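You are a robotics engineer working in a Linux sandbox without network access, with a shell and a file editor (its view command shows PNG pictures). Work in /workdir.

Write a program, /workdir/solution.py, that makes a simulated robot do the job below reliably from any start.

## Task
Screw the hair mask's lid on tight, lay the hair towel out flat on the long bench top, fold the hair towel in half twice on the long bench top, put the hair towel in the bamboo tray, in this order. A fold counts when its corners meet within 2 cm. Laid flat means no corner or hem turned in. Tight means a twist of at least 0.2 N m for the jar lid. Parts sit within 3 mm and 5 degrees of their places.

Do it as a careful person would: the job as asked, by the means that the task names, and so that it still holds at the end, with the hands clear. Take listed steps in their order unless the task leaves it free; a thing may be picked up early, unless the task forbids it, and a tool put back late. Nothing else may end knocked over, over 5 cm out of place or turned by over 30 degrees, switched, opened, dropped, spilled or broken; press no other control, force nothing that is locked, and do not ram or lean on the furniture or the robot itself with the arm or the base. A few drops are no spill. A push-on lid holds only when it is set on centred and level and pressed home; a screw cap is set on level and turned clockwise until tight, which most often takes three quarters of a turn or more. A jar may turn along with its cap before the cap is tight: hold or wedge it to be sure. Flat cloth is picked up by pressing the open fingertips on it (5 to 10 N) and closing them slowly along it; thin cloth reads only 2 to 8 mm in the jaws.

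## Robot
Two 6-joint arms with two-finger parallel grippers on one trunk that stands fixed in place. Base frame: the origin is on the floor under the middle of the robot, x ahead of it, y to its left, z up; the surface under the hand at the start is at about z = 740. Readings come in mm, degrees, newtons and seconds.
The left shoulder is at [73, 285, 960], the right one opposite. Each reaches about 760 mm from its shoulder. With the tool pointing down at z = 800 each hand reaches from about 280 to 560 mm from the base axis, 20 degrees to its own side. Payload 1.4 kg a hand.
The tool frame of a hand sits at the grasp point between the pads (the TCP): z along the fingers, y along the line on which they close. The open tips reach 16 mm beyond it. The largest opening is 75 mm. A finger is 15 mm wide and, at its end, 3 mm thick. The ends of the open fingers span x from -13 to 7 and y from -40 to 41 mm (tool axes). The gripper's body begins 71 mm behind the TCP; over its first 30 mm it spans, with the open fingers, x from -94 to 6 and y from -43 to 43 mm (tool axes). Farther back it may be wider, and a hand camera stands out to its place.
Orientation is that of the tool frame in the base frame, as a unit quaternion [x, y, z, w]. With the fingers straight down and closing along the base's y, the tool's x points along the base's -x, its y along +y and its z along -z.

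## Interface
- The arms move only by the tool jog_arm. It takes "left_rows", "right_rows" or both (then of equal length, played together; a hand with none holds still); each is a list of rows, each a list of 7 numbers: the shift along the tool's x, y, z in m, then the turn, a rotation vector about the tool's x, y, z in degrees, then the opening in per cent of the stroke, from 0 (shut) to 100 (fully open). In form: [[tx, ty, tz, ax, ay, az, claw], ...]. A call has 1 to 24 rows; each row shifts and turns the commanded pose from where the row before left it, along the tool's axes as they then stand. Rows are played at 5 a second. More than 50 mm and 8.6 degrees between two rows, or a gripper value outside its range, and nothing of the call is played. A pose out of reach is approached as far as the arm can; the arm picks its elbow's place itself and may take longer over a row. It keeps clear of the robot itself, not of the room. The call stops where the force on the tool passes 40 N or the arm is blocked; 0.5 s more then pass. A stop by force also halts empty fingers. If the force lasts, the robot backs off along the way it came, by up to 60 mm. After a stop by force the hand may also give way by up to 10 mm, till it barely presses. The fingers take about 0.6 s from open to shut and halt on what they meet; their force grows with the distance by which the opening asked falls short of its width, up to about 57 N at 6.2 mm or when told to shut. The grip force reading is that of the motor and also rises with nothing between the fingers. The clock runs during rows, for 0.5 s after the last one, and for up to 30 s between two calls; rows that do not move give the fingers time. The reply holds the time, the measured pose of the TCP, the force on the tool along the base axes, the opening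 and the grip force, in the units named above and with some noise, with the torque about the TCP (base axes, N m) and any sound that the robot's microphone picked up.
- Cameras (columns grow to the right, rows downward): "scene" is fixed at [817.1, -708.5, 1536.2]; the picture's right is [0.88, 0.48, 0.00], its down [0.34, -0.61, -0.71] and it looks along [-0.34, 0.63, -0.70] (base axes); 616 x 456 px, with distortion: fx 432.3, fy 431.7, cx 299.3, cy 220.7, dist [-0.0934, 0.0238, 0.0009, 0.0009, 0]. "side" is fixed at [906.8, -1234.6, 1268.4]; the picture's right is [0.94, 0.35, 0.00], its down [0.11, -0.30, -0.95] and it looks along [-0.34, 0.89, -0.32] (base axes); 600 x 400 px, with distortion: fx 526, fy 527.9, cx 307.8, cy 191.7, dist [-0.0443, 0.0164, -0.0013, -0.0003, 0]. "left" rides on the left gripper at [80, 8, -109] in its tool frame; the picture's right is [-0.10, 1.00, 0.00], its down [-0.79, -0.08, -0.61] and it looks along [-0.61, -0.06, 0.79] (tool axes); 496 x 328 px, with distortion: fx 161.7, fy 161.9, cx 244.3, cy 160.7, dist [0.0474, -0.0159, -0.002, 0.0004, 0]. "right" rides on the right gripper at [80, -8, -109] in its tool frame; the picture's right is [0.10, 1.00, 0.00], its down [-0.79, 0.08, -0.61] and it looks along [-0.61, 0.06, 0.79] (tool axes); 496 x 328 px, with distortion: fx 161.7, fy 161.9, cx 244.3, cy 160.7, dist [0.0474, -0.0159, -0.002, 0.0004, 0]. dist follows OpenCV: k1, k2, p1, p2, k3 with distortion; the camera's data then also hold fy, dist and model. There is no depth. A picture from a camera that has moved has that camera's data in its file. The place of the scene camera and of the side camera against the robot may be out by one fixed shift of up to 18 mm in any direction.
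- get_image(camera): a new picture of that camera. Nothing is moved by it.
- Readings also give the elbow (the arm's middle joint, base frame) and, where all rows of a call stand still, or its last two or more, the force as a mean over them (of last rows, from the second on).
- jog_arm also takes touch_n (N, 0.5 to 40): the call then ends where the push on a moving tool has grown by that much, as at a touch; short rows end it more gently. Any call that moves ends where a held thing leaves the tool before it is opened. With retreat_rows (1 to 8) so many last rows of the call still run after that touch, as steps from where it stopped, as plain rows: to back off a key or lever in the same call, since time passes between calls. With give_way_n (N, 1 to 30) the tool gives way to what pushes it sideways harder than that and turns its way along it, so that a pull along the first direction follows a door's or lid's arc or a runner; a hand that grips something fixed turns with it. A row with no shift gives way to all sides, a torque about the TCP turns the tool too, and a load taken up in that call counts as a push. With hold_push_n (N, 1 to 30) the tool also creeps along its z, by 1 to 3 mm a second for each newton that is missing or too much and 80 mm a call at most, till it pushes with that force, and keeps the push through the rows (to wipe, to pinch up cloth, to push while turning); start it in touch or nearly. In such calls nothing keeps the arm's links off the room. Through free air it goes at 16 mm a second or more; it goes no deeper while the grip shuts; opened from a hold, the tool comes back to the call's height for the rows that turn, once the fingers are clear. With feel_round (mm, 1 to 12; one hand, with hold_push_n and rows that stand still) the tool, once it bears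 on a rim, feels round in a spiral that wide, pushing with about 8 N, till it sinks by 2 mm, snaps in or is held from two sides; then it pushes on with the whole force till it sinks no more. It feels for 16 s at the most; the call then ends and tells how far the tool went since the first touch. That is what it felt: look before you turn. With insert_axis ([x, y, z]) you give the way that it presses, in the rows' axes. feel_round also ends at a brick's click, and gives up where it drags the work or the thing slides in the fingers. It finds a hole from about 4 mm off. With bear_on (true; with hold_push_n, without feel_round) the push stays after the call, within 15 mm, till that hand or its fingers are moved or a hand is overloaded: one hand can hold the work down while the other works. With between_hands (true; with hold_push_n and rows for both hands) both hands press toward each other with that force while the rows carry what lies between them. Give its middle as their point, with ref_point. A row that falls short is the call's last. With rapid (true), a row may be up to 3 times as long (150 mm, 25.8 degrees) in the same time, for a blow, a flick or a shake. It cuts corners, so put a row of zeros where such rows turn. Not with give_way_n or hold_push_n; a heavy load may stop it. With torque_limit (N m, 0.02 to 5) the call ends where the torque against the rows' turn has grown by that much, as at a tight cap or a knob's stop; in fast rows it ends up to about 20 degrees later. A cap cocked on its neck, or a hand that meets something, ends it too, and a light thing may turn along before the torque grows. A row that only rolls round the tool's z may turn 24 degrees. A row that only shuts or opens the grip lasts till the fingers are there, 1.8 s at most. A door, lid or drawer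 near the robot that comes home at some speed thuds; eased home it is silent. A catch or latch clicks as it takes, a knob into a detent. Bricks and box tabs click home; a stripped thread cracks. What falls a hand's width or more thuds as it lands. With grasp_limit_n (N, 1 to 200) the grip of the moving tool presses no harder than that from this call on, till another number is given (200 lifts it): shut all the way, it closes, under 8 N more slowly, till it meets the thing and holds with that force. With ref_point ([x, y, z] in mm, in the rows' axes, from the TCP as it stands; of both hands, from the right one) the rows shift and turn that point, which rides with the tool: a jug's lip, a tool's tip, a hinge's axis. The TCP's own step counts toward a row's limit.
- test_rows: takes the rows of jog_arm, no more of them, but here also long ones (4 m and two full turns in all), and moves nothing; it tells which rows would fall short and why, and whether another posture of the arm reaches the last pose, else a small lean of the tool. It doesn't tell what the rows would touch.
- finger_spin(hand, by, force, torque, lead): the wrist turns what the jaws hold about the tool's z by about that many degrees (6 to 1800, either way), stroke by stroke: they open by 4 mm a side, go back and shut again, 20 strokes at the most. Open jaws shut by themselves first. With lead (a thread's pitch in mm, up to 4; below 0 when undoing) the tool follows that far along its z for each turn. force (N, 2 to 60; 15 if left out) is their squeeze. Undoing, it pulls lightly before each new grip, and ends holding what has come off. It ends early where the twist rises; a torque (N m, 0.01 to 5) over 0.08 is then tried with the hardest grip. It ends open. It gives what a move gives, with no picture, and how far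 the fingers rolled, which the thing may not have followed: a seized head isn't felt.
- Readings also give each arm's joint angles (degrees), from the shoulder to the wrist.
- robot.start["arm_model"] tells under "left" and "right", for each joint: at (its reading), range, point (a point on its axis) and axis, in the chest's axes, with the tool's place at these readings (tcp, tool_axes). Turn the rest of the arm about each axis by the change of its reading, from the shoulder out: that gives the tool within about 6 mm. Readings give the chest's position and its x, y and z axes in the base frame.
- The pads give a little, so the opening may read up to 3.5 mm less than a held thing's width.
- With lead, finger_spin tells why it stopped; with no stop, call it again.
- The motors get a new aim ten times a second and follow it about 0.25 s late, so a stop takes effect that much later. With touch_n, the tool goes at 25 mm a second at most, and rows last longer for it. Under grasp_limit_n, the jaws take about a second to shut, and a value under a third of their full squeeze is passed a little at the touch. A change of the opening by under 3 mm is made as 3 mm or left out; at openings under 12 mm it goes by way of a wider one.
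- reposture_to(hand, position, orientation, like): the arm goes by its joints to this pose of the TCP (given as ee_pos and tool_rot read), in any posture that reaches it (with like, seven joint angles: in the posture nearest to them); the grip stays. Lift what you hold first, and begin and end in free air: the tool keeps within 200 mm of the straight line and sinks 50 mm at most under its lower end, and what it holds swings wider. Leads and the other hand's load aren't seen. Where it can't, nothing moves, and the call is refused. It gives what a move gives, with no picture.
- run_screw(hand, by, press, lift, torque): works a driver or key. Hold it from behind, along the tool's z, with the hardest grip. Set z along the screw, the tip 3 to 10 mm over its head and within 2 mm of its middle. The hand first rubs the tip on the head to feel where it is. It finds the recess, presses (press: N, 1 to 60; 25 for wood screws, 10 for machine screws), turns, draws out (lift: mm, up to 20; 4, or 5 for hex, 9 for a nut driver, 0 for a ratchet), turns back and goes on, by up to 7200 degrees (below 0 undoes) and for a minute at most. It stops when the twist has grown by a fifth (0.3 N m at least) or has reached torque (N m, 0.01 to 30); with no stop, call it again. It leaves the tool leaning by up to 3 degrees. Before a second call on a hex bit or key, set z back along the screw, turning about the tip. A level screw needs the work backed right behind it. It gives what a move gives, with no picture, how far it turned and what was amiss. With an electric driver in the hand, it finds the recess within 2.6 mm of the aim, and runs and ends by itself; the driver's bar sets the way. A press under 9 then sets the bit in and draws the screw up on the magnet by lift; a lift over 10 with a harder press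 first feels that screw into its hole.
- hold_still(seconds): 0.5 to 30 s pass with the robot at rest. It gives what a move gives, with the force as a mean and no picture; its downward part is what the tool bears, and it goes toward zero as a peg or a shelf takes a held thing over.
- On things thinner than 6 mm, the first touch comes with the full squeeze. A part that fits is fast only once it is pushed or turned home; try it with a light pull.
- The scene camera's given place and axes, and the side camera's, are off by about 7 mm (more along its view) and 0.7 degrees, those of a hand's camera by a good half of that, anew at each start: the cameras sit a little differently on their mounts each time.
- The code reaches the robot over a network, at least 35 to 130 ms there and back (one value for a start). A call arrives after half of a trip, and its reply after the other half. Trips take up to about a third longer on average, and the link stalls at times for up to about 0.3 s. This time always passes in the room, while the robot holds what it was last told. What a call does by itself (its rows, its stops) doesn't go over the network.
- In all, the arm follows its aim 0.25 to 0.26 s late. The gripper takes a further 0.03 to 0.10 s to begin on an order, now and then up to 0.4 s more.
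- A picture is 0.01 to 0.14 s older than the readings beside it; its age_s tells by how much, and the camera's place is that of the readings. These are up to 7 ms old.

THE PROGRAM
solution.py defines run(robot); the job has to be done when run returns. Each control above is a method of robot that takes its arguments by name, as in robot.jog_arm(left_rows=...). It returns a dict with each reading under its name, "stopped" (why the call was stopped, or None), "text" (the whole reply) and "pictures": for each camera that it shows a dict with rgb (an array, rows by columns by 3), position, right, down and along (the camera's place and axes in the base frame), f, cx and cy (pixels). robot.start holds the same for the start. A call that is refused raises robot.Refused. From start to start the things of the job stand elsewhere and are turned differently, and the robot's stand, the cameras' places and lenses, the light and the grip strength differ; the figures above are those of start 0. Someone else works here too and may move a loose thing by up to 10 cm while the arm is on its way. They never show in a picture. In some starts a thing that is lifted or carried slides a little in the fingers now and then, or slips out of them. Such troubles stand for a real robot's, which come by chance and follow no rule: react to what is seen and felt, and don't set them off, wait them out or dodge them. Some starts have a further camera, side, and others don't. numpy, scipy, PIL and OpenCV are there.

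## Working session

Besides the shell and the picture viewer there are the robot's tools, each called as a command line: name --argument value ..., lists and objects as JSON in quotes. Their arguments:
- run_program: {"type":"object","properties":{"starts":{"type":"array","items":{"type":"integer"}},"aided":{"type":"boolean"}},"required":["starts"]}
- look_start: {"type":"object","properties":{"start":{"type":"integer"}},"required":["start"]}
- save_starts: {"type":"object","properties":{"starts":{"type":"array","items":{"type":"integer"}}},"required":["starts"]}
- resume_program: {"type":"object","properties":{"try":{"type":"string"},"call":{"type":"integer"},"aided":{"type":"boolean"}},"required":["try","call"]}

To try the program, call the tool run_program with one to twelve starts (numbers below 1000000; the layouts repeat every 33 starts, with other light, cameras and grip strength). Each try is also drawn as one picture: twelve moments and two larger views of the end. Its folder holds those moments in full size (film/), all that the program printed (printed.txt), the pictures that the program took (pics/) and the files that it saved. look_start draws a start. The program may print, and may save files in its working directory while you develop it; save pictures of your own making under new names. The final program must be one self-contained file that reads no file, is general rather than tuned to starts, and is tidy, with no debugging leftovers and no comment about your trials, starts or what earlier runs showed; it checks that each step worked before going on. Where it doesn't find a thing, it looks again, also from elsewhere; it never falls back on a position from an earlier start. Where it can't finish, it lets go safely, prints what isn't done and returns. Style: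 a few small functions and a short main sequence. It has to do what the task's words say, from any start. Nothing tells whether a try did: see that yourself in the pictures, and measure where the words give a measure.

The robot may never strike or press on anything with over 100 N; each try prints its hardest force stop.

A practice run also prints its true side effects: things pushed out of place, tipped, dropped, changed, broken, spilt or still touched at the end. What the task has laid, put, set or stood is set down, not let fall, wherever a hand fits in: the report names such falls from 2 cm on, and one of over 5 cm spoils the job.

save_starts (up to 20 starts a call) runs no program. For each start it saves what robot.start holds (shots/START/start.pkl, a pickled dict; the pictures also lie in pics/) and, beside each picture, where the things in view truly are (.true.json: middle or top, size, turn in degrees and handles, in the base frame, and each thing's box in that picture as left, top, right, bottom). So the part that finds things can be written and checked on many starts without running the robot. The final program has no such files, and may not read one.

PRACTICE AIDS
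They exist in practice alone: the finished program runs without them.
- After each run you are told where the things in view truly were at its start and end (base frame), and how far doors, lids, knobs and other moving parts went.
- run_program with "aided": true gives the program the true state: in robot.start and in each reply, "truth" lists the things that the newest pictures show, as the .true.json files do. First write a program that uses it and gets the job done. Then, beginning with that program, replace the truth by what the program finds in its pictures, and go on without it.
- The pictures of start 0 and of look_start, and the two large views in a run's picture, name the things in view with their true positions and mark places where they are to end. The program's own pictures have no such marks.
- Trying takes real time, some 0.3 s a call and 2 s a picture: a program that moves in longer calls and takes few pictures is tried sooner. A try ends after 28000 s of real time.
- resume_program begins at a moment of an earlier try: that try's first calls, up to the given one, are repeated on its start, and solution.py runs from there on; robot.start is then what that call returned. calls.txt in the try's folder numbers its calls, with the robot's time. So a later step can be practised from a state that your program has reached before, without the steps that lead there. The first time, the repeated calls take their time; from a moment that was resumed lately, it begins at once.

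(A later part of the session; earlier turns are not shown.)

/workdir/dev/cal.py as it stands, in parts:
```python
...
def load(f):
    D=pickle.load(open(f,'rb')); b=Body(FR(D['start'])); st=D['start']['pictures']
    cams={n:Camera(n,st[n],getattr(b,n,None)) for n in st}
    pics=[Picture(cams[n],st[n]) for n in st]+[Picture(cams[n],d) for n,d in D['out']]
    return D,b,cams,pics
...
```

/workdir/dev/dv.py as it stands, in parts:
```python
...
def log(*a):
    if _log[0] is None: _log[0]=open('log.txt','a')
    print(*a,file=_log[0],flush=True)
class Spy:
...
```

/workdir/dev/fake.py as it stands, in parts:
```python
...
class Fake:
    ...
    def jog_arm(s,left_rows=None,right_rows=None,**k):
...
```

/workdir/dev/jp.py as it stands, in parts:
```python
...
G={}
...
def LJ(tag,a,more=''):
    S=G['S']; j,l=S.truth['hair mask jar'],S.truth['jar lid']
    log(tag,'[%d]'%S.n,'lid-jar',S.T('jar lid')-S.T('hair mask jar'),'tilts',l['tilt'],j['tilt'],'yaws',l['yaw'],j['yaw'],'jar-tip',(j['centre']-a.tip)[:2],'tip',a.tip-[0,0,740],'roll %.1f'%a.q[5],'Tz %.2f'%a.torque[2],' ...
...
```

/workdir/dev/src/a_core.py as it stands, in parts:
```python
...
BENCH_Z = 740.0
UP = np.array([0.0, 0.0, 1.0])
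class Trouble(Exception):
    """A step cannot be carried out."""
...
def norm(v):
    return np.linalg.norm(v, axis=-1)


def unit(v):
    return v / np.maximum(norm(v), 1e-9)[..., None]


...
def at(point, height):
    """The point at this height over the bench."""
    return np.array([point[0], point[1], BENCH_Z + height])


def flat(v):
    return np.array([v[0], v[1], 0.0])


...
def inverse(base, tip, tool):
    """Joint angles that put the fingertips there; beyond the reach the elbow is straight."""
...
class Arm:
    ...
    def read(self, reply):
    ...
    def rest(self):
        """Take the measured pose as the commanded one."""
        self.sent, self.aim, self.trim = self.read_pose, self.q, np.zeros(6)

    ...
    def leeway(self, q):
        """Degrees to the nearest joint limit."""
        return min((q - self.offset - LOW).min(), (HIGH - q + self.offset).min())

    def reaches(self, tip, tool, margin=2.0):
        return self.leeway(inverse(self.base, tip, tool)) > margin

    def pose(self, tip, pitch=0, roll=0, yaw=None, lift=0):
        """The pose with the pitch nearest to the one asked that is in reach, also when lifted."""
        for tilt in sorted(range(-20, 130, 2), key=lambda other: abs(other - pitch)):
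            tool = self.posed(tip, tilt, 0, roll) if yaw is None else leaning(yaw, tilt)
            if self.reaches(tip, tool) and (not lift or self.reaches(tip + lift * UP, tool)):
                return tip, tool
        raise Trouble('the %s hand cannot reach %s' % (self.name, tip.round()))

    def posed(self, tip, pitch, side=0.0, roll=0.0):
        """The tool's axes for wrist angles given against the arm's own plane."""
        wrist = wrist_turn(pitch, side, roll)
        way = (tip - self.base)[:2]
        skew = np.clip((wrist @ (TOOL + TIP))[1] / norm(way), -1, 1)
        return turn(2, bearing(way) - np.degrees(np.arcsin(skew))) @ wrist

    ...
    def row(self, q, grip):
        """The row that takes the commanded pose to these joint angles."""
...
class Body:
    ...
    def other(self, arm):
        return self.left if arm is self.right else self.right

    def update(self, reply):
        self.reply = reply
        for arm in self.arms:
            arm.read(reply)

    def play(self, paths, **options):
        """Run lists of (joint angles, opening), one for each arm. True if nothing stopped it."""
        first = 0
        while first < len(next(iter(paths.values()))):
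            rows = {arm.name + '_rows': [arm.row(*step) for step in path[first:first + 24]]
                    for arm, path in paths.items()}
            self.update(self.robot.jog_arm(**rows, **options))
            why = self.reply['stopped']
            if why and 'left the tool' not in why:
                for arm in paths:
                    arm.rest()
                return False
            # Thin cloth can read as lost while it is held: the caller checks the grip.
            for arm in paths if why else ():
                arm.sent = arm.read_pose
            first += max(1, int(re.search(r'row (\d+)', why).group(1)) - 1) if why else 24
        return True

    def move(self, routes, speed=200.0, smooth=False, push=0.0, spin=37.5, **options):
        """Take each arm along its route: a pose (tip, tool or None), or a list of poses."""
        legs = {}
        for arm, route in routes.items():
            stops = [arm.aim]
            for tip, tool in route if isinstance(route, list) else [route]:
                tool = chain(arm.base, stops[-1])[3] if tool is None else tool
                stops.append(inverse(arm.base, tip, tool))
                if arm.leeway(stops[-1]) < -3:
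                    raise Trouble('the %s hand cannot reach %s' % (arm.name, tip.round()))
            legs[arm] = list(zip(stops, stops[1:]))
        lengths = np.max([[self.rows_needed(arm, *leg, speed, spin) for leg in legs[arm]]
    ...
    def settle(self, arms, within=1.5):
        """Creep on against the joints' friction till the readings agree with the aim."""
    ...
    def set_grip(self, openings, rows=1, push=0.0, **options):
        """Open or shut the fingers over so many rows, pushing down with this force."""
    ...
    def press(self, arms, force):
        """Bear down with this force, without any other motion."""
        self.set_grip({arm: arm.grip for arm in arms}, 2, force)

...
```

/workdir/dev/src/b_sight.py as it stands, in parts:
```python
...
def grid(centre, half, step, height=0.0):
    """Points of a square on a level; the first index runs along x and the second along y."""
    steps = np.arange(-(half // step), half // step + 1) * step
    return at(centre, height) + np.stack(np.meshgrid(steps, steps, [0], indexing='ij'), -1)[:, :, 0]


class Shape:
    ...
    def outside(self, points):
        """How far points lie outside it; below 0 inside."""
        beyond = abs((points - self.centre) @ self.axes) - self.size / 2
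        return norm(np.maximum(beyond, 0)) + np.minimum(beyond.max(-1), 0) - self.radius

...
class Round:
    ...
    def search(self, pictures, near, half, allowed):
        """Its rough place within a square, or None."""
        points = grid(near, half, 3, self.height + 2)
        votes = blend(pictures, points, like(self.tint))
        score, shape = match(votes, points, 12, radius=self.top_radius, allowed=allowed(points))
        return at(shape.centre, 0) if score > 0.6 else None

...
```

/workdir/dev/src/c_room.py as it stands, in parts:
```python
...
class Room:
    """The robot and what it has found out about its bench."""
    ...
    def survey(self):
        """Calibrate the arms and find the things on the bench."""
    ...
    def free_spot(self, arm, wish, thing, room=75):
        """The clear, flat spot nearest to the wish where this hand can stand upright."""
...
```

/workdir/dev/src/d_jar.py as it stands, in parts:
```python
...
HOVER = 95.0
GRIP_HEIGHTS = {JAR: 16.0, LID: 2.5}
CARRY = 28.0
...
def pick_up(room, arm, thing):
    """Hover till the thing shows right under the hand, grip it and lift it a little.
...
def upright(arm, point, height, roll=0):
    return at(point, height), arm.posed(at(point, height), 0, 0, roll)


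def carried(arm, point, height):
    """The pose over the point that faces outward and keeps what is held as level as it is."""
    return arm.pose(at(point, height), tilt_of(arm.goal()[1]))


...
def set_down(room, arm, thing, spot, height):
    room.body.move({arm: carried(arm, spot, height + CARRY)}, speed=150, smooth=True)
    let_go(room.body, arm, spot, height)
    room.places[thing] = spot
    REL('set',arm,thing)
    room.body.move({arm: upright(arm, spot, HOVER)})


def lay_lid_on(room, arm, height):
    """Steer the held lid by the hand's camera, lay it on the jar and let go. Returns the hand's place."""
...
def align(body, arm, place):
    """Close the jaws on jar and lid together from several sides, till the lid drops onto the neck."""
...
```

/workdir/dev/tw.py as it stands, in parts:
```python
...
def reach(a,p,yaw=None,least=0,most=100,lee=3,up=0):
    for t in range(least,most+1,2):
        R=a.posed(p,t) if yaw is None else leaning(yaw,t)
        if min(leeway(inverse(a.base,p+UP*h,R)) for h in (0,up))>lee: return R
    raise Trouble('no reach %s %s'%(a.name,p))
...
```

```bash
cd /workdir; cat dev/src/c_room.py dev/src/d_jar.py; cat solution.py; cat dev/dv.py dev/jp.py
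```

```text
# ------------------------------------------------------------------ the room

# Places (x, y to the arm's own side, height) with pitch and roll from which a hand views the bench.
VIEWS = [(300, 310, 215, 0, 0), (430, 330, 200, 3, 0), (400, 430, 170, 0, 75),
         (430, 170, 170, 0, -75), (600, 160, 130, 45, 0), (400, 160, 220, 6, 20),
         (560, 330, 300, 60, -40)]


class Room:
    """The robot and what it has found out about its bench."""

    def __init__(self, robot):
        self.robot, self.body = robot, Body(robot)
        self.cameras = {name: Camera(name, data, getattr(self.body, name, None))
                        for name, data in robot.start['pictures'].items()}
        self.places = {}

    def look(self, name):
        return Picture(self.cameras[name], self.robot.get_image(camera=name)['pictures'][name])

    def tour(self, views):
        """Pictures of both hands from these views, and of the room's cameras."""
        pictures = []
        for x, y, height, pitch, roll in views:
            self.body.move({arm: arm.pose(at([x, y * arm.sign], height), pitch, roll * arm.sign)
                            for arm in self.body.arms}, speed=240)
            pictures += [self.look(arm.name) for arm in self.body.arms]
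        return pictures + [self.look(name) for name, camera in self.cameras.items() if not camera.arm]

    def survey(self):
        """Calibrate the arms and find the things on the bench."""
        pictures = [Picture(self.cameras[name], data) for name, data in self.robot.start['pictures'].items()]
        pictures += self.tour(VIEWS)
        self.bench = calibrate([p for p in pictures if p.camera.arm], find_bench(pictures))
        self.body.update(self.body.reply)
        for arm in self.body.arms:
            arm.aim = arm.aim + arm.offset
        for camera in self.cameras.values():
            camera.adapt(pictures, self.bench)
        self.take_stock(pictures)

    def take_stock(self, pictures):
        self.tray = find_tray(pictures, self.bench)
        self.board = find_board(pictures, self.bench, self.tray)
        self.heap = find_heap(pictures, self.bench)
        for thing in JAR, LID:
            self.places[thing] = thing.search(pictures, self.bench.centre, 780, self.is_open)

    def is_open(self, points):
        return (self.bench.outside(points) < 0) & (self.tray.outside(points) > 0)

    def support(self, point, radius):
        """The height at which a round thing rests there: on the board, partly on it, or off it."""
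        return BOARD_HEIGHT * np.clip(0.6 - self.board.outside(point) / radius * 0.6, 0, 1)

    def clearance(self, points, but=None):
        """The distance from these points to the nearest thing that stands on the bench."""
        things = [Shape(place, radius=thing.width / 2) for thing, place in self.places.items() if thing is not but]
        return np.min([shape.outside(points) for shape in things + [self.tray, self.heap]], 0)

    def free_spot(self, arm, wish, thing, room=75):
        """The clear, flat spot nearest to the wish where this hand can stand upright."""
        points = grid(arm.base, 420, 10).reshape(-1, 3)
        free = np.min([self.clearance(points, thing), self.board.outside(points) + 10,
                       20 - self.bench.outside(points)], 0)
        reach = abs(norm(points[:, :2] - arm.base[:2]) - 355)
        cost = norm(points - at(wish, 0)) + 20 * np.maximum(room - free, 0) + 1e4 * (reach > 50)
        return points[cost.argmin()]


def find_heap(pictures, bench):
    points = grid(bench.centre, 780, 5, 10)
    blue = blend(pictures, points, like(TOWEL_TINT)) * (bench.outside(points) < 0) > 0
    count, labels, stats, _ = cv2.connectedComponentsWithStats(blue.astype(np.uint8))
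    inside = points[labels == 1 + stats[1:, cv2.CC_STAT_AREA].argmax()]
    centre, size, yaw = cv2.minAreaRect(inside[:, :2].astype(np.float32))
    return Shape(centre, yaw, size)


# ------------------------------------------------------------------- the jar

HOVER = 95.0
GRIP_HEIGHTS = {JAR: 16.0, LID: 2.5}
CARRY = 28.0
SEATED = 50.5


def round_grasp(room, arm, thing):
    """The tool's axes and the fingertips' height that suit a round thing where it stands."""
    foot, best = room.places[thing], (np.inf, None, None)
    for turned in range(-100, 101, 10):
        yaw = bearing(foot - arm.base) + turned
        fingers = Shape(foot, yaw).point([[[x, side * y] for x in (-8, 12) for y in (28, 44)] for side in (-1, 1)])
        under = BOARD_HEIGHT * (room.board.outside(fingers).min(1) < 3)
        height = max(under.max() + 2, room.support(foot, thing.width / 2) * (thing is JAR) + GRIP_HEIGHTS[thing])
        try:
            tool = arm.pose(at(foot, height), yaw=yaw, lift=70)[1]
        except Trouble:
            continue
        cost = (abs(turned) / 30 + tilt_of(tool) + max(0, 20 - room.clearance(fingers, thing).min())
                + (thing is LID) * (2 * np.ptp(under) + under.max()))
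        if cost < best[0]:
            best = cost, tool, height
    if best[1] is None:
        raise Trouble('the %s is out of reach' % thing.name)
    return best[1:]


def sight(room, picture, thing):
    """Where the picture shows the thing, near its last place, or None."""
    rough = thing.search([picture], room.places[thing], 140, room.is_open)
    return None if rough is None else thing.measure(picture, at(rough, room.support(rough, thing.width / 2)))


def pick_up(room, arm, thing):
    """Hover till the thing shows right under the hand, grip it and lift it a little.

    Returns the height of the fingertips over the thing's foot.
    """
    body = room.body
    for _ in range(10):
        tool, height = round_grasp(room, arm, thing)
        arm.grip = 75
        body.move({arm: arm.pose(at(room.places[thing], HOVER), tilt_of(tool), yaw=yaw_of(tool))})
        seen = sight(room, room.look(arm.name), thing)
        log('seen',thing.name,seen,ERR(thing,seen),'height %.0f'%height,'tilt %.0f'%tilt_of(tool))
        if seen is None:
            room.take_stock(room.tour(VIEWS))
            continue
        moved, room.places[thing] = norm(flat(seen - room.places[thing])), seen
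        if moved > 4:
            continue
        body.move({arm: [(at(seen, height + 70), tool), (at(seen, height), tool)]}, speed=120)
        body.settle([arm])
        body.set_grip({arm: 0}, 5)
        REL('gripped',arm,thing)
        body.move({arm: (at(seen, height + CARRY), tool)}, speed=100)
        if abs(arm.gap - thing.width) < 6:
            return height - (seen[2] - BENCH_Z)
        body.move({arm: (at(seen, height), tool)})
        body.set_grip({arm: 75}, 3)
        body.move({arm: (at(seen, height + 70), tool)})
    raise Trouble('the %s could not be picked up' % thing.name)


def upright(arm, point, height, roll=0):
    return at(point, height), arm.posed(at(point, height), 0, 0, roll)


def carried(arm, point, height):
    """The pose over the point that faces outward and keeps what is held as level as it is."""
    return arm.pose(at(point, height), tilt_of(arm.goal()[1]))


def let_go(body, arm, point, height):
    """Lower what is held till it rests, and open the fingers."""
    body.move({arm: (at(point, height - 1), None)}, speed=60)
    body.press([arm], 2)
    body.set_grip({arm: 75}, 4)


def set_down(room, arm, thing, spot, height):
    room.body.move({arm: carried(arm, spot, height + CARRY)}, speed=150, smooth=True)
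    let_go(room.body, arm, spot, height)
    room.places[thing] = spot
    REL('set',arm,thing)
    room.body.move({arm: upright(arm, spot, HOVER)})


def lay_lid_on(room, arm, height):
    """Steer the held lid by the hand's camera, lay it on the jar and let go. Returns the hand's place."""
    body, aim = room.body, room.places[JAR]
    body.move({arm: (arm.goal()[0] + (HOVER - CARRY) * UP, None)})
    for _ in range(8):
        beyond = 45 * unit(flat(aim - arm.base))
        body.move({arm: carried(arm, aim + beyond, HOVER + height)}, speed=150)
        body.settle([arm], 1.0)
        picture = room.look(arm.name)
        jar, lid = sight(room, picture, JAR), LID.measure(picture, arm.tip - height * UP)
        log('lay: jar',jar,ERR(JAR,jar),'lid',None if lid is None else lid-arm.tip,ERR(LID,lid))
        if jar is None:
            raise Trouble('the jar is not where it was set down')
        room.places[JAR] = jar
        miss = flat(jar + beyond - (arm.tip if lid is None else lid))
        aim = aim + miss
        if norm(miss) < 2.5:
            break
    body.move({arm: [carried(arm, aim, HOVER + height), carried(arm, aim, JAR.height + 8 + height)]}, speed=100)
    body.settle([arm], 1.0)
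    LJ('over',arm)
    let_go(body, arm, aim, SEATED + height)
    LJ('laid',arm)
    return aim


def align(body, arm, place):
    """Close the jaws on jar and lid together from several sides, till the lid drops onto the neck."""
    for roll in 0, 90, 45, 0:
        body.move({arm: upright(arm, place, 32, roll)}, speed=80)
        body.settle([arm])
        body.set_grip({arm: 50}, 6)
        body.set_grip({arm: 75}, 3)
        LJ('clamp',arm)
import sys; sys.path.insert(0,'/workdir/dev')
from jp import *
def job(S):
    room=Room(S); b=room.body; L,R=b.arms; room.survey()
    log('survey',S.t,R.offset,L.offset,room.places[JAR],room.places[LID])
    b.move({L:L.pose(at([330,250],200),30),R:R.pose(at([400,-300],170))})
    h=pick_up(room,R,JAR); W=room.free_spot(R,[380,-130],JAR,100); set_down(room,R,JAR,W,h)
    h=pick_up(room,R,LID); J=lay_lid_on(room,R,h); align(b,R,J); z=52
    b.move({R:upright(R,J,z,0)},speed=80); b.settle([R]); b.set_grip({R:0},4); LJ('grip',R); S.get_image(camera='right')
    F=12
    b.press([R],F); LJ('press',R)
    b.move({R:upright(R,J,z,95)},push=5); LJ('back',R)
    for k in range(2):
        for r in (30,-35,-100):
            b.move({R:upright(R,J,z-1,r)},push=F); LJ('turn',R)
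        if k==0:
            b.press([R],0); b.set_grip({R:75},3); LJ('open',R); b.move({R:upright(R,J,z-1,95)}); b.settle([R]); b.set_grip({R:0},4); b.press([R],F); LJ('again',R)
    b.press([R],0); b.set_grip({R:75},3); b.move({R:upright(R,J,z-2,10)}); b.settle([R]); b.set_grip({R:0},4)
    M=at([350,-150],165); p=M+UP*(z-2-12)
    tool=L.posed(M,90); 
    b.move({R:[upright(R,J,80,10),upright(R,p,p[2]-740,10)],L:[L.pose(at([330,100],200),60),L.pose(M-tool[:,2]*80,90)]}); b.settle([R]); LJ('up',R); S.get_image(camera='left')
    b.move({L:(M+tool[:,2]*8,tool)},speed=100); b.settle([L]); b.set_grip({L:0},5); LJ('held',R); log('left',L.gap,S.T('hair mask jar')-L.tip,L.force); S.get_image(camera='left');S.get_image(camera='scene')
    for k in range(4):
        ok=b.move({R:upright(R,p,p[2]-740,-105)},spin=20,torque_limit=0.3); LJ('tight %s'%ok,R,L.torque*10)
        if not ok: break
        b.set_grip({R:75},3); b.move({R:upright(R,p,p[2]-740,10)}); b.set_grip({R:0},4)
    r=R.q[5]
    for k in range(3):
        r-=3
        if r<-112: break
        b.move({R:upright(R,p,p[2]-740,r)},spin=10); LJ('more %.1f'%r,R,L.torque*10)
    b.move({R:upright(R,p,p[2]-740,R.q[5])}); b.set_grip({R:0,L:75},3); b.move({L:L.pose(M-tool[:,2]*80,90)}); b.move({L:L.pose(at([330,250],200),30)})
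    set_down(room,R,JAR,W,z-2); LJ('end',R); log('time',S.t)
def run(robot):
    S=Spy(robot); G['S']=S
    try: job(S)
    except Exception as e:
        import traceback; log(traceback.format_exc())
"""development harness: loads src pieces, logs to a file, keeps truth"""
import glob,os,sys,time,pickle
for _f in sorted(glob.glob('/workdir/dev/src/*.py')):
    exec(compile(open(_f).read(),_f,'exec'))
np.set_printoptions(precision=1,suppress=True,linewidth=220)
def startno(): return int(os.getcwd().split('start')[-1].split('_')[0])
_log=[None]
def log(*a):
    if _log[0] is None: _log[0]=open('log.txt','a')
    print(*a,file=_log[0],flush=True)
class Spy:
    def __init__(s,robot):
        s.r=robot; s.start=robot.start; s.Refused=robot.Refused; s.truth={}; s.n=0; s.t=0; s.note(robot.start); s.t0=time.time()
    def note(s,r):
        for t in r.get('truth') or []: s.truth[t['name']]=t
        s.t=r.get('time_s',s.t)
        if r.get('stopped'): log('   STOP',s.n,r['stopped'][:110])
        for line in (r.get('text') or '').split('\n'):
            if re.search('short|clear|limit|reach|itself',line): log('   TEXT',s.n,line[:300])
        for k in r:
            if 'sound' in k or 'short' in k or 'heard' in k: log('   NOTE',s.n,k,r[k])
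        return r
    def __getattr__(s,k):
        def f(**a):
            s.n+=1; return s.note(getattr(s.r,k)(**a))
        return f
    def T(s,n): return np.array(s.truth[n]['centre'])
    def C(s): return np.array(s.truth['hair towel']['own_corners'])
    def tw(s,tag=''):
        t=s.truth['hair towel']; log('%s [%d t%.0f r%.0f]'%(tag,s.n,s.t,time.time()-s.t0),'towel',' '.join('(%d,%d,%d)'%(c[0],c[1],c[2]-740) for c in t['own_corners']),t['lies_open'],'top',t['top_z']-740)
from dv import *
import dv
N={JAR:'hair mask jar',LID:'jar lid'}
G={}
def ERR(t,s): return None if s is None or s is False else (s-G['S'].T(N[t]))[:2]
def REL(tag,a,t):
    S=G['S']; T=S.truth[N[t]]; log(tag,t.name,'gap',a.gap,'obj-tip',S.T(N[t])-a.tip,'tilt',T['tilt'],'tip',a.tip-[0,0,740],'miss',a.tip-a.goal()[0])
dv.ERR=ERR; dv.REL=REL
def LJ(tag,a,more=''):
    S=G['S']; j,l=S.truth['hair mask jar'],S.truth['jar lid']
    log(tag,'[%d]'%S.n,'lid-jar',S.T('jar lid')-S.T('hair mask jar'),'tilts',l['tilt'],j['tilt'],'yaws',l['yaw'],j['yaw'],'jar-tip',(j['centre']-a.tip)[:2],'tip',a.tip-[0,0,740],'roll %.1f'%a.q[5],'Tz %.2f'%a.torque[2],'gap',a.gap,more)
dv.LJ=LJ
```

```bash
cd /workdir; grep -h "TEXT" runs/01[678]_*/log.txt | cut -c1-330 | sort -u | head -8; cat dev/tw.py; cat dev/fake.py dev/t_dry.py; cat dev/ms.py dev/lg.sh
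```

```text
   TEXT 165 left hand out of reach, approached as far as the arm can: row 2 (row 2: the arm would meet the other arm; short by 13.0 mm and 4.0 degrees)
   TEXT 171 left hand out of reach, approached as far as the arm can: row 2 (row 2: the arm would meet the other arm; short by 13.0 mm and 1.0 degrees)
   TEXT 172 left hand out of reach, approached as far as the arm can: row 1 (row 1: the arm would meet the other arm; short by 14.0 mm and 2.0 degrees)
   TEXT 205 left hand out of reach, approached as far as the arm can: row 5 (row 5: joint 4 at its end (1 is at the shoulder); short by 11.0 mm and 2.0 degrees)
   TEXT 206 right hand out of reach, approached as far as the arm can: row 8 (row 8: the arm would meet the robot's body; short by 19.0 mm and 2.0 degrees)
   TEXT 210 right hand out of reach, approached as far as the arm can: row 1 (row 1: the arm would meet the robot's body; short by 23.0 mm and 1.0 degrees)
   TEXT 48 right hand out of reach, approached as far as the arm can: row 6 (row 6: the arm would meet the other arm; short by 6.0 mm and 1.0 degrees)
   TEXT 61 right hand out of reach, approached as far as the arm can: row 1 (row 1: the arm would meet the other arm; short by 4.0 mm and 1.0 degrees)
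from dv import *
def leaning(yaw,tilt): return turn(2,yaw)@turn(1,-tilt)@DOWN
def tilt_of(R): return np.degrees(np.arccos(np.clip(-R[2,2],-1,1)))
def reach(a,p,yaw=None,least=0,most=100,lee=3,up=0):
    for t in range(least,most+1,2):
        R=a.posed(p,t) if yaw is None else leaning(yaw,t)
        if min(leeway(inverse(a.base,p+UP*h,R)) for h in (0,up))>lee: return R
    raise Trouble('no reach %s %s'%(a.name,p))
def pinch(b,T,opening=37,push=7,rows=8,h=60):
    """T: arm->(point,tool)"""
    for a in T: a.grip=opening
    b.move({a:(at(p,h),R) for a,(p,R) in T.items()})
    b.move({a:(p+UP*(8*np.sin(np.radians(tilt_of(R)))+3),R) for a,(p,R) in T.items()},speed=100)
    b.set_grip({a:opening for a in T},2,push); b.set_grip({a:0 for a in T},rows,push)
    log('pinch',[(a.name,a.gap) for a in T])
def pic(S,*cams):
    return [S.get_image(camera=c)['pictures'][c] for c in cams]
def park(a): return np.array([300,a.sign*340,1000.]),DOWN
def P(*x): return np.array(x,float)
def fetch(S,b):
    L,R=b.arms
    c=S.T('hair towel'); p=at(c-35*unit(flat(c-R.base)),10); Rr=reach(R,p,least=20,up=100)
    b.move({L:park(L),R:(at(p,110),Rr)})
    pinch(b,{R:(p,Rr)})
    top=at(R.base+unit(flat(p-R.base))*540,440); mid=P(600,0,1180)
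    b.move({R:[(top,R.posed(top,80)),(mid,R.posed(mid,80))]},smooth=True); S.tw('mid')
    C=S.C(); i=C[:,2].argmin(); hang=R.tip[2]-C[i,2]; log('hang',hang,i)
    p1=P(620,10,740+hang-10); p2=P(360,-20,740+60)
    b.move({R:[(p1,reach(R,p1,least=60)),(p2,reach(R,p2,least=30))]},smooth=True,speed=150); b.set_grip({R:50},2); S.tw('laid')
    return i
def view(S,b,a,x=480,y=0,h=260):
    p=P(x-20,y,740+h); b.move({a:(p,reach(a,p,least=0)),b.other(a):park(b.other(a))}); return pic(S,a.name)[0]

def take(S,b,T,inset=22,pitch=70):
    C=S.C(); i=C[:,2].argmin(); c=C[i]; H=b.other(T)
    R=T.posed(c,pitch); back=unit(flat(R[:,2])); T.grip=75
    b.move({T:(c-130*back+UP*inset,R)}); pic(S,T.name)
    c=S.C()[i]
    b.move({T:(c+18*R[:,2]+UP*inset,R)},speed=120); b.set_grip({T:0},3); c=S.C()[i]
    log('take',i,T.name,T.gap,(c-T.tip)@T.tool,'hang',norm(S.C()-H.tip))
    return i

def hold(a,p,pitch=60,roll=0,yaw=None,up=0):
    best=None
    for t in sorted(range(-20,140,2),key=lambda t:abs(t-pitch)):
        R=a.posed(p,t,0,roll) if yaw is None else leaning(yaw,t)
        l=min(leeway(inverse(a.base,p+UP*h,R)) for h in (0,up))
        if l>3: return p,R
        if best is None or l>best[0]: best=l,R
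    log('poor reach',a.name,p,best[0]); return p,best[1]
def flatten1(S,b,cx=520,cy=-90):
    L,R=b.arms
    c=S.T('hair towel'); A=S.C()[0]; p=at(A+18*unit(flat(c-A)),2); Rr=hold(R,p,15,up=100)[1]
    b.move({L:park(L),R:(at(p,110),Rr)})
    pinch(b,{R:(p,Rr)})
    top=at(R.base+unit(flat(c-R.base))*520,590); mid=P(560,-40,1350)
    b.move({R:[hold(R,at(c,250),45),hold(R,top,90),hold(R,mid,90)],L:[park(L),park(L),hold(L,P(400,130,950),50)]},smooth=True); S.tw('mid'); pic(S,'side')
    i=take(S,b,L); j=[3,2,1,0][i]
    b.move({L:hold(L,P(580,cy+190,L.tip[2]+40),60,-100),R:hold(R,P(580,cy-90,1150),60)},smooth=True)
    b.move({L:hold(L,P(cx+100,cy+235,1020),60,-90),R:hold(R,P(cx+100,cy-235,1020),60)},smooth=True); S.tw('diag'); pic(S,'side')
    b.move({L:[hold(L,P(cx+140,cy+235,950),50,-90),hold(L,P(cx-100,cy+235,790),30,-90)],R:[hold(R,P(cx+140,cy-235,950),50),hold(R,P(cx-100,cy-235,780),20)]},smooth=True,speed=150); S.tw('flaps')
    b.set_grip({R:45},2); p=P(cx-40,cy-150,950); b.move({R:[(R.tip+P(-20,-20,50),None),hold(R,p,10)]}); S.tw('let go'); pic(S,'right')
    B=S.C()[j]; p=at(B+P(-22,5,0),0); Rr=hold(R,p,15,up=100)[1]
    b.move({R:(at(p,100),Rr)}); pinch(b,{R:(p,Rr)}); pic(S,'right')
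    b.move({L:hold(L,P(cx+100,cy+200,1060),60,-90),R:hold(R,P(cx+100,cy-200,1060),60)},smooth=True); S.tw('edge'); pic(S,'side')
    b.move({L:[hold(L,P(cx+170,cy+210,980),50,-90),hold(L,P(cx-110,cy+210,765),30,-90)],R:[hold(R,P(cx+170,cy-210,980),50),hold(R,P(cx-110,cy-210,755),30)]},smooth=True,speed=150); S.tw('laid')
    b.set_grip({R:40,L:30},3); b.move({R:[(R.tip+P(-30,-20,40),None),hold(R,P(cx-40,cy-100,980),0)],L:[(L.tip+P(-30,30,20),None),park(L)]}); S.tw('flat'); pic(S,'right','scene')
def ends(S):
    """corners as far-left, far-right, near-left, near-right of a roughly flat towel"""
    C=S.C(); pairs=sorted([(0,3),(1,2)],key=lambda p:-C[list(p),0].sum())
    return [k for p in pairs for k in sorted(p,key=lambda k:-C[k,1])]
def relay(S,b,near,cy,inset=20,**kw):
    L,R=b.arms; C=S.C(); i,j=ends(S)[:2]; u=unit(flat(C[i]-C[j])); v=P(u[1],-u[0],0)
    T={a:hold(a,at(C[k]-a.sign*inset*u-inset*v,0),25,up=70) for a,k in((L,i),(R,j))}
    b.move({a:(p+UP*70,Rr) for a,(p,Rr) in T.items()}); pinch(b,T,**kw)
    w=225-inset-3
    b.move({a:hold(a,P(near+200,cy+a.sign*w,1050),60) for a in b.arms},smooth=True); S.tw('edge')
    b.move({a:[hold(a,P(near+270,cy+a.sign*w,985),55),hold(a,P(near+inset,cy+a.sign*w,752),30)] for a in b.arms},smooth=True,speed=150); S.tw('laid')
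    b.set_grip({R:40,L:40},3); b.move({a:(a.tip+P(-15,0,70),None) for a in b.arms}); S.tw('flat')
"""kinematic stand-in for the robot: replays pictures, to catch plain errors and reach failures"""
from dv import *
class Fake:
    class Refused(Exception): pass
    def __init__(s,start):
        s.start=start; s.r={k:v for k,v in start.items() if k!='pictures'}; s.r['stopped']=None; s.t=0
    def jog_arm(s,left_rows=None,right_rows=None,**k):
        if left_rows and right_rows: assert len(left_rows)==len(right_rows)
        for n,rows in(('left',left_rows),('right',right_rows)):
            if not rows: continue
            assert len(rows)<=24
            p=np.array(s.r[n+'_ee_pos']); R=Rotation.from_quat(s.r[n+'_tool_rot']).as_matrix()
            for r in rows: p=p+R@r[:3]*1000; R=R@rotation(r[3:6])
            s.r[n+'_ee_pos']=p; s.r[n+'_tool_rot']=Rotation.from_matrix(R).as_quat(); s.r[n+'_finger_gap']=max(r[6]*.75,s.hold)
        s.t+=len(left_rows or right_rows)/5+.6; s.r['time_s']=s.t
        return dict(s.r)
    hold=56
    def hold_still(s,seconds): return dict(s.r)
    def get_image(s,camera): return {'pictures':{camera:s.start['pictures'][camera]}}
import sys; sys.path.insert(0,'/workdir/dev'); sys.path.insert(0,'/workdir')
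import os; os.chdir('/tmp')
import solution, dv; from fake import *; import jp
dv.log=jp.log=solution.log=lambda *a:None
for f in sorted(glob.glob('/workdir/runs/016*/cal.pkl')):
    D=pickle.load(open(f,'rb')); F=Fake(D['start']); out=iter(D['out']); g=F.get_image
    def gi(camera):
        n,d=next(out,(None,None)); return {'pictures':{camera:d}} if n==camera else g(camera)
    F.get_image=gi; dv.sight=lambda room,p,t:room.places[t]
    S=Spy(F); jp.G['S']=S; S.truth=D['truth']; solution.job(S); print(f,F.t)
import sys,glob,cv2,numpy as np
sys.path.insert(0,'/workdir')
# ms.py run width pat:idx ... ; one row per start, chosen pictures
rows=[];w=int(sys.argv[2])
for run in sorted(glob.glob('/workdir/runs/%03d_*'%int(sys.argv[1]))):
    row=[]
    for spec in sys.argv[3:]:
        pat,i=spec.split(':'); fs=sorted(glob.glob(run+'/pics/*'+pat+'.png') if '/' not in pat else glob.glob(run+'/'+pat))
        c=np.zeros((w*2//3,w,3),np.uint8)
        if -len(fs)<=int(i)<len(fs):
            im=cv2.imread(fs[int(i)]); g=min(2.0,200/np.percentile(im,97)); im=np.clip(im*max(g,1),0,255).astype(np.uint8)
            s=min(w/im.shape[1],c.shape[0]/im.shape[0]); im=cv2.resize(im,None,fx=s,fy=s,interpolation=cv2.INTER_AREA); c[:im.shape[0],:im.shape[1]]=im[:c.shape[0],:w]
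            cv2.putText(c,run.split('start')[-1]+' '+fs[int(i)].split('/')[-1][:-4],(4,14),0,0.45,(0,255,255),1)
        row.append(c)
    rows.append(np.hstack(row))
if len(sys.argv)==4:
    k=1600//w
    while len(rows)%k: rows.append(rows[0]*0)
    rows=[np.hstack(rows[i:i+k]) for i in range(0,len(rows),k)]
cv2.imwrite('/tmp/a.png',np.vstack(rows))
#!/bin/bash
# lg.sh RUN [grep pattern]
for d in /workdir/runs/$(printf %03d $1)_*; do echo "== ${d##*_}"; grep -E "${2:-.}" $d/log.txt | cut -c1-${3:-200}; done
```

```bash
cd /workdir; cat > /tmp/l.py <<'E'
import json,numpy as np,glob
for s in range(33):
    T={}
    for f in glob.glob('shots/%d/**/*.true.json'%s,recursive=True):
        d=json.load(open(f))
        d=d if isinstance(d,list) else d.get('things',d)
        for t in d: T[t['name']]=t
    def c(n): 
        return '(%4d,%4d)'%tuple(T[n]['centre'][:2]) if n in T else '   None    '
    print(s,'jar',c('hair mask jar'),'lid',c('jar lid'),'board',c('jar board'),'%4d'%T['jar board']['yaw'],'tray',c('bamboo tray'),'%4d'%T['bamboo tray']['yaw'],'towel',c('hair towel'),'bench',c('long bench top'),'%3d'%T['long bench top']['yaw'])
E
python3 /tmp/l.py; grep -h -i "lid\|tight" runs/018_start6/*.txt | grep -v "lid-jar" | cut -c1-250 | head; ls runs/018_start6
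```

```text
seen lid [ 424.1 -375.9  744.6] [-4.9 -1.9] height 2 tilt 0
seen lid [ 425.6 -374.1  744. ] [-3.4 -0.1] height 2 tilt 0
gripped lid gap 57.0 obj-tip [3.3 0.5 9.5] tilt 10 tip [ 425.7 -373.5    2.5] miss [ 0.1  0.5 -0. ]
lay: jar [ 379.3 -131.2  740. ] [-5.7  5.8] lid [-1.6  1.3  1.5] [-4.1  6.1]
calls.txt
film
film.png
log.txt
pics
printed.txt
solution.pyTraceback (most recent call last):
  File "/tmp/l.py", line 10, in <module>
    print(s,'jar',c('hair mask jar'),'lid',c('jar lid'),'board',c('jar board'),'%4d'%T['jar board']['yaw'],'tray',c('bamboo tray'),'%4d'%T['bamboo tray']['yaw'],'towel',c('hair towel'),'bench',c('long bench top'),'%3d'%T['long bench top']['yaw'])
                                                                                                                                                                                                 ~^^^^^^^^^^^^^^^^^^
  File "/tmp/l.py", line 9, in c
    return '(%4d,%4d)'%tuple(T[n]['centre'][:2]) if n in T else '   None    '
                             ~~~~^^^^^^^^^^
KeyError: 'centre'
```

```bash
cd /workdir; cat > /tmp/l.py <<'E'
import json,numpy as np,glob
for s in range(33):
    T={}
    for f in glob.glob('shots/%d/**/*.true.json'%s,recursive=True):
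        d=json.load(open(f))
        d=d if isinstance(d,list) else d.get('things',d)
        for t in d: T[t['name']]=t
    def c(n): 
        return '(%4d,%4d)'%tuple(T[n]['centre'][:2]) if n in T else '   None    '
    if s==0: print(T['long bench top'],T['towel basket'])
    print(s,'jar',c('hair mask jar'),'lid',c('jar lid'),'board',c('jar board'),'%4d'%T['jar board']['yaw'],'tray',c('bamboo tray'),'%4d'%T['bamboo tray']['yaw'],'towel',c('hair towel'),'bask',c('towel basket'))
E
python3 /tmp/l.py
```

```text
{'name': 'long bench top', 'top': [635.0, 135.0, 740.0], 'size': [1390.0, 800.0], 'yaw': -90.0} {'name': 'towel basket', 'top': [437.0, 317.0, 745.0], 'size': [210.0, 320.0], 'yaw': -86.0}Traceback (most recent call last):
  File "/tmp/l.py", line 11, in <module>
    print(s,'jar',c('hair mask jar'),'lid',c('jar lid'),'board',c('jar board'),'%4d'%T['jar board']['yaw'],'tray',c('bamboo tray'),'%4d'%T['bamboo tray']['yaw'],'towel',c('hair towel'),'bask',c('towel basket'))
                                                                                                                                                                                                ~^^^^^^^^^^^^^^^^
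  File "/tmp/l.py", line 9, in c
    return '(%4d,%4d)'%tuple(T[n]['centre'][:2]) if n in T else '   None    '
                             ~~~~^^^^^^^^^^
KeyError: 'centre'
```

```bash
cd /workdir; sed -i "s/,'bask',c('towel basket'))/)/; s/if s==0.*//" /tmp/l.py; python3 /tmp/l.py
```

```text
0 jar ( 503,-192) lid ( 346,-233) board ( 333,-288)  -88 tray ( 437, 317)  -86 towel ( 625,-387)
1 jar ( 302,-440) lid ( 403,-113) board ( 324,-334) -111 tray ( 435, 290)  -82 towel ( 541,-325)Traceback (most recent call last):
  File "/tmp/l.py", line 11, in <module>
    print(s,'jar',c('hair mask jar'),'lid',c('jar lid'),'board',c('jar board'),'%4d'%T['jar board']['yaw'],'tray',c('bamboo tray'),'%4d'%T['bamboo tray']['yaw'],'towel',c('hair towel'))
                                                                                                                                         ~^^^^^^^^^^^^^^^
KeyError: 'bamboo tray'
```

```bash
cd /workdir; sed -i "s/'%4d'%T\['bamboo tray'\]\['yaw'\],//; s/'%4d'%T\['jar board'\]\['yaw'\]/T.get('jar board',{}).get('yaw')/" /tmp/l.py; python3 /tmp/l.py
```

```text
0 jar ( 503,-192) lid ( 346,-233) board ( 333,-288) -88.0 tray ( 437, 317) towel ( 625,-387)
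1 jar ( 302,-440) lid ( 403,-113) board ( 324,-334) -111.0 tray ( 435, 290) towel ( 541,-325)
2 jar ( 467,-472) lid ( 330,-193) board ( 422,-263) -58.0 tray    None     towel ( 649,-374)
3 jar ( 333,-232) lid ( 247,-340) board ( 376,-378) -66.0 tray ( 429, 182) towel ( 598,-459)
4 jar ( 288,-466) lid ( 344,-226) board ( 314,-415) -90.0 tray ( 465, 184) towel ( 564,-503)
5 jar ( 374,-342) lid ( 276,-288) board ( 371,-297) -91.0 tray ( 438, 315) towel ( 652,-396)
6 jar ( 367,-255) lid ( 429,-374) board ( 345,-330) -54.0 tray ( 437, 258) towel ( 578,-392)
7 jar ( 389,-421) lid ( 499,-373) board ( 412,-355) -58.0 tray ( 492, 235) towel ( 638,-408)
8 jar ( 465,-214) lid ( 258,-390) board ( 309,-374) -86.0 tray ( 404, 263) towel ( 582,-408)
9 jar ( 354,-219) lid ( 288,-556) board ( 373,-387) -123.0 tray ( 458, 187) towel ( 643,-456)
10 jar ( 414,  65) lid ( 377, -88) board ( 431,  -1) -47.0 tray (  97, 501) towel ( 666,  90)
11 jar ( 474,-156) lid ( 480,-275) board ( 354,-330) -111.0 tray ( 463, 317) towel ( 653,-370)
12 jar ( 494,-147) lid ( 351,-444) board ( 357,-334) -106.0 tray ( 448, 285) towel ( 628,-338)
13 jar ( 363,-487) lid ( 368,-353) board ( 343,-277) -111.0 tray ( 472, 290) towel ( 632,-355)
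14 jar ( 458,-315) lid ( 313,-405) board ( 337,-303) -110.0 tray    None     towel ( 648,-372)
15 jar ( 346,-397) lid ( 396,-480) board ( 326,-295) -94.0 tray ( 464, 283) towel ( 619,-406)
16 jar ( 324,-215) lid ( 287,-338) board ( 344,-296) -58.0 tray ( 448, 279) towel ( 622,-379)
17 jar ( 343,-242) lid ( 318,-458) board ( 237,-419) -66.0 tray ( 343, 197) towel ( 469,-504)
18 jar ( 321,-251) lid ( 466,-361) board ( 266,-484) -83.0 tray ( 416, 130) towel ( 531,-559)
19 jar ( 306,-228) lid ( 420,-318) board ( 366,-321) -82.0 tray ( 473, 311) towel ( 589,-356)
20 jar ( 508,-315) lid ( 423,-421) board ( 379,-276) -89.0 tray    None     towel ( 628,-422)
21 jar ( 422,-209) lid ( 412,-470) board ( 339,-281) -110.0 tray ( 419, 342) towel ( 629,-407)
22 jar ( 339,-205) lid ( 280,-573) board ( 303,-418) -65.0 tray ( 387, 171) towel ( 517,-473)
23 jar ( 370,-214) lid ( 303,-420) board ( 325,-271) -97.0 tray ( 438, 327) towel ( 609,-372)
24 jar ( 236,-236) lid ( 268,-406) board ( 351,-355) -85.0 tray ( 465, 260) towel ( 639,-396)
25 jar ( 400,-233) lid ( 279,-491) board ( 270,-308) -106.0 tray ( 404, 243) towel ( 537,-410)
26 jar ( 455,-315) lid ( 422,-203) board ( 317,-280) -74.0 tray    None     towel ( 605,-331)
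27 jar ( 404,-243) lid ( 398,-364) board ( 260,-464) -103.0 tray ( 398, 201) towel ( 474,-542)
28 jar ( 365,-345) lid ( 207,-204) board ( 315,-256) -101.0 tray ( 416, 309) towel ( 544,-362)
29 jar ( 334,-236) lid ( 485,-292) board ( 322,-406) -92.0 tray ( 460, 243) towel ( 600,-441)
30 jar ( 359,-222) lid ( 322,-452) board ( 360,-404) -77.0 tray ( 470, 217) towel ( 652,-477)
31 jar ( 404,-203) lid ( 342,-372) board ( 338,-281) -112.0 tray    None     towel ( 557,-353)
32 jar ( 348,-213) lid ( 375,-345) board ( 312,-260) -89.0 tray ( 465, 299) towel ( 618,-377)
```

```bash
cd /workdir; python3 - <<'E'
import re
p='dev/src/a_core.py'; s=open(p).read()
a=s.index("    def play(self"); b=s.index("    def move(self")
s=s[:a]+'''    def play(self, paths, **options):
        """Run lists of (joint angles, opening), one for each arm. True if nothing stopped it."""
        first = setbacks = 0
        while first < len(next(iter(paths.values()))):
            steps = {arm: [(arm.row(*step), arm.sent) for step in path[first:first + 24]]
                     for arm, path in paths.items()}
            self.update(self.robot.jog_arm(**options, **{
                arm.name + '_rows': [row for row, _ in steps[arm]] for arm in paths}))
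            why = self.reply['stopped']
            short = dict(re.findall(r'(\\w+) hand out of reach[^:]*: row (\\d+)', self.reply['text']))
            if why and 'left the tool' not in why:
                for arm in paths:
                    arm.rest()
                return False
            done = 24
            if why or short:
                # Thin cloth can read as lost while it is held, so the rest is played too.
                done = int(re.search(r'row (\\d+)', why).group(1) if why else min(short.values(), key=int))
                setbacks += 1
                for arm in paths:
                    arm.sent = arm.read_pose if why or arm.name in short else steps[arm][done - 1][1]
            if setbacks > 8:
                for arm in paths:
                    arm.rest()
                raise Trouble('the arms cannot follow their way')
            first += max(1, done - bool(why))
        return True

'''+s[b:]
open(p,'w').write(s)

p='dev/src/d_jar.py'; s=open(p).read()
s+='''

def grip_lid(body, arm, place, height, roll):
    """Go round the lid with open jaws and grip it anew. True if the lid is between them."""
    body.set_grip({arm: 75}, 3)
    body.move({arm: upright(arm, place, height, roll)}, speed=80)
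    body.settle([arm])
    body.set_grip({arm: 0}, 4)
    return abs(arm.gap - LID.width) < 4.5


def thread_on(body, arm, place):
    """Turn the lid back till it lies level on the neck, then onto the thread. True if it is held."""
    if not grip_lid(body, arm, place, LID_GRIP + 1, 0):
        return False
    LJ('grip',arm)
    body.press([arm], 12)
    body.move({arm: upright(arm, place, LID_GRIP + 1, 95)}, push=5)
    for height, roll in (LID_GRIP, 95), (LID_GRIP - 1, 10):
        body.press([arm], 12)
        body.move({arm: upright(arm, place, LID_GRIP, -100)}, push=12)
        body.press([arm], 0)
        LJ('turned',arm)
        if not grip_lid(body, arm, place, height, roll):
            return False
    return True


def meeting_place(room, holder, turner, near):
    """Where one hand can hold the jar from the side while the other turns the lid from above."""
    points = grid([350, -150], 140, 20, HOLD_HEIGHT).reshape(-1, 3)
    for point in points[np.argsort(norm(points - near) + 2 * norm(points - points.mean(0)))]:
        level = holder.posed(point, 90)
        if (room.bench.outside(point) < -50
                and all(holder.reaches(point + depth * level[:, 2], level, 0.5) for depth in (-80, 8))
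                and all(turner.reaches(*upright(turner, point, HOLD_HEIGHT + 38, roll)) for roll in (10, -108))):
            return point, level
    raise Trouble('both hands cannot meet at the jar')


def twist_home(body, turner, place):
    """Turn the lid in strokes till the twist shows that it is tight. True if it got so."""
    height = place[2] - BENCH_Z
    for _ in range(8):
        free = body.move({turner: upright(turner, place, height, -90)}, spin=20, torque_limit=0.3)
        LJ('stroke %s'%free,turner,body.left.torque*10)
        roll = turner.q[5]
        while not free and roll > -108:
            roll -= 3
            body.move({turner: upright(turner, place, height, roll)}, spin=10)
            LJ('more %.0f'%roll,turner,body.left.torque*10)
            if abs(turner.torque[2]) > TIGHT:
                return True
        body.move({turner: upright(turner, place, height, turner.q[5])})
        if not grip_lid(body, turner, place, height, 10):
            return False
    return False


def tighten(room, turner, spot):
    """Lift the jar by its lid, hold it with the other hand and turn the lid tight.

    Returns False if the lid came up alone; it is still in the hand then.
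    """
    body, holder = room.body, room.body.other(turner)
    point, level = meeting_place(room, holder, turner, spot)
    before = point - 80 * level[:, 2], level
    waiting = holder.pose(at(point - 250 * level[:, 2], 200), 60)
    body.move({holder: waiting})
    body.move({turner: [upright(turner, spot, 80, 10), upright(turner, point, HOLD_HEIGHT + 38, 10)],
               holder: [waiting, before]}, speed=150)
    body.settle([turner])
    LJ('up',turner)
    if abs(turner.gap - LID.width) > 5:
        raise Trouble('the lid slipped out of the hand')
    body.move({holder: (point + 8 * level[:, 2], level)}, speed=100)
    body.settle([holder])
    body.set_grip({holder: 0}, 5)
    held = holder.gap > 45
    log('holder',holder.gap)
    tight = held and twist_home(body, turner, point + 38 * UP)
    body.move({turner: upright(turner, point, HOLD_HEIGHT + 38, turner.q[5] + tight)})
    if tight:
        grip_lid(body, turner, point, HOLD_HEIGHT + 38, 0)
    body.set_grip({turner: 0, holder: 75}, 3)
    body.move({holder: [before, waiting, parked(holder)]})
    if held and not tight:
        set_down(room, turner, JAR, spot, LID_GRIP - 1)
        raise Trouble('the lid does not get tight')
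    return tight


def close_jar(room):
    """Stand the jar on a free spot, screw the lid on tight and put the jar out of the way."""
    body, arm = room.body, room.body.right
    body.move({body.left: parked(body.left), arm: arm.pose(at([400, -300], 170))})
    spot = room.free_spot(arm, [380, -130], JAR, 100)
    set_down(room, arm, JAR, spot, pick_up(room, arm, JAR))
    height = pick_up(room, arm, LID)
    if room.board.outside(room.places[LID]) < LID.width / 2 + 5:
        set_down(room, arm, LID, room.free_spot(arm, room.places[LID], LID, 95), height + 2)
        height = pick_up(room, arm, LID)
    for _ in range(3):
        place = lay_lid_on(room, arm, height)
        align(body, arm, place)
        if not thread_on(body, arm, place):
            body.set_grip({arm: 75}, 3)
            body.move({arm: upright(arm, place, HOVER + 30)})
            raise Trouble('the lid fell off the jar')
        if tighten(room, arm, at(place, 0)):
            del room.places[LID]
            body.move({arm: upright(arm, place, LID_GRIP + CARRY + 20)})
            set_down(room, arm, JAR, room.free_spot(arm, [180, -600], JAR, 55), LID_GRIP - 1)
            return
        height = GRIP_HEIGHTS[LID]
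        body.move({arm: upright(arm, place, HOVER)})
    raise Trouble('the lid does not take to the thread')
'''
s=s.replace("SEATED = 50.5\n","SEATED = 50.5\nLID_GRIP = 51.0\nHOLD_HEIGHT = 165.0\nTIGHT = 0.55\n")
s=s.replace('''    room.body.move({arm: carried(arm, spot, height + CARRY)}, speed=150, smooth=True)
''','''    start, end = (flat(point - arm.base) for point in (arm.tip, spot))
    between = arm.base + unit(start + end) * (norm(start) + norm(end)) / 2
    room.body.move({arm: [carried(arm, point, height + CARRY) for point in (between, spot)]},
                   speed=150, smooth=True)
''')
open(p,'w').write(s)
p='dev/src/c_room.py'; s=open(p).read()
s=s.replace('''def find_heap''','''def parked(arm):
    return arm.pose(at([330, 450 * arm.sign], 220), 30)


def find_heap''')
open(p,'w').write(s)
E
cat > solution.py <<'E'
import sys; sys.path.insert(0,'/workdir/dev')
from jp import *
def job(S):
    room=Room(S); b=room.body; L,R=b.arms; room.survey()
    log('survey',S.t,R.offset,L.offset,room.places[JAR],room.places[LID])
    close_jar(room); LJ('end',R); log('time',S.t)
def run(robot):
    S=Spy(robot); G['S']=S
    try: job(S)
    except Exception as e:
        import traceback; log(traceback.format_exc())
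E
export OMP_NUM_THREADS=1 OPENBLAS_NUM_THREADS=1; sed -i 's/self.reply\[.text.\]/self.reply["text"]/' /dev/null; sed -i "s/s.r\['stopped'\]=None; s.t=0/s.r['stopped']=None; s.r['text']=''; s.t=0/; s/s.t+=len(left_rows/s.r['stopped']='torque' if 'torque_limit' in k else None; s.r['right_wrist_torque']=[0,0,.7]; s.t+=len(left_rows/" dev/fake.py; time python3 dev/t_dry.py 2>&1 | tail -12
```

```text
  File "/workdir/solution.py", line 6, in job
    close_jar(room); LJ('end',R); log('time',S.t)
    ~~~~~~~~~^^^^^^
  File "/workdir/dev/src/d_jar.py", line 242, in close_jar
    if tighten(room, arm, at(place, 0)):
       ~~~~~~~^^^^^^^^^^^^^^^^^^^^^^^^^
  File "/workdir/dev/src/d_jar.py", line 198, in tighten
    point, level = meeting_place(room, holder, turner, spot)
                   ~~~~~~~~~~~~~^^^^^^^^^^^^^^^^^^^^^^^^^^^^
  File "/workdir/dev/src/d_jar.py", line 170, in meeting_place
    raise Trouble('both hands cannot meet at the jar')
dv.Trouble: both hands cannot meet at the jarsed: couldn't edit /dev/null: not a regular file

real	0m8.026s
user	0m7.609s
sys	0m0.339s
```

```bash
cd /workdir; cat > /tmp/m.py <<'E'
import sys; sys.path.insert(0,'/workdir/dev')
from dv import *
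L,R=Arm('left'),Arm('right')
for h in (150,165,190):
  print('h',h)
  for x in (330,370,410,450,490):
    row=[]
    for y in (-190,-150,-110,-70,-30):
        p=at([x,y],h); lv=L.posed(p,90)
        a=[L.leeway(inverse(L.base,p+d*lv[:,2],lv)) for d in(-80,8)]
        c=[R.leeway(inverse(R.base,*upright(R,p,h+38,r))) for r in (10,-108)]
        row.append('%3.0f %3.0f|%3.0f %3.0f'%(*a,*c))
    print(x,'   '.join(row))
print(inverse(L.base,at([350,-150],165)-80*L.posed(at([350,-150],165),90)[:,2],L.posed(at([350,-150],165),90)))
E
python3 /tmp/m.py
```

```text
h 150
330  -5   9| 17   7   -12   4| 16   7   -19  -2| 14   7   -28  -8| 12   7   -41 -14|  8   7
370  -2  12| 15   7    -8   7| 13   7   -14   2| 11   7   -21  -4|  7   7   -30  -9|  2   7
410   2  16| 10   7    -4  11|  8   7    -9   6|  5   7   -15   1|  0   7   -22  -4|-10   7
450   6  20|  4   7     1  15|  1   7    -4  10| -5   7    -9   6|-16   5   -15   1|-15   0
490  10  25|-13   7     5  20|-15   5     0  15|-15   1    -4  10|-14  -5    -9   6|-13 -16
h 165
330  -2  12| 14   7    -7   7| 13   7   -13   1| 11   7   -21  -4|  8   7   -31  -9|  5   7
370   2  15| 11   7    -4  10| 10   7    -9   5|  7   7   -15   0|  4   7   -22  -5| -2   7
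410   5  19|  7   7     0  14|  5   7    -5   9|  1   7   -10   4| -4   7   -15  -0|-18   4
450   9  23| -0   7     4  18| -4   7    -1  13|-12   5    -5   9|-17   1   -10   5|-16  -4
490  13  27|-18   3     8  22|-17   1     4  17|-16  -3    -0  13|-15 -11    -4   9|-15 -17
h 190
330   5  17|  8   7     1  12|  7   7    -3   8|  5   7    -7   4|  3   7   -10   0| -2   6
370   8  20|  5   7     4  15|  4   7    -0  11|  1   7    -4   7| -3   5    -7   3|-10   2
410  11  23|  1   7     7  18| -2   6     3  14| -6   4    -1  10|-14   1    -4   7|-20  -3
450  14  27| -8   3    10  22|-14   1     6  18|-20  -1     3  14|-19  -6    -0  10|-18 -15
490  17  31|-20  -3    13  26|-19  -6    10  22|-19 -12     6  18|-18 -20     3  14|-17 -19
[-57.2  28.3 153.1 -91.4   0.    0. ]
```

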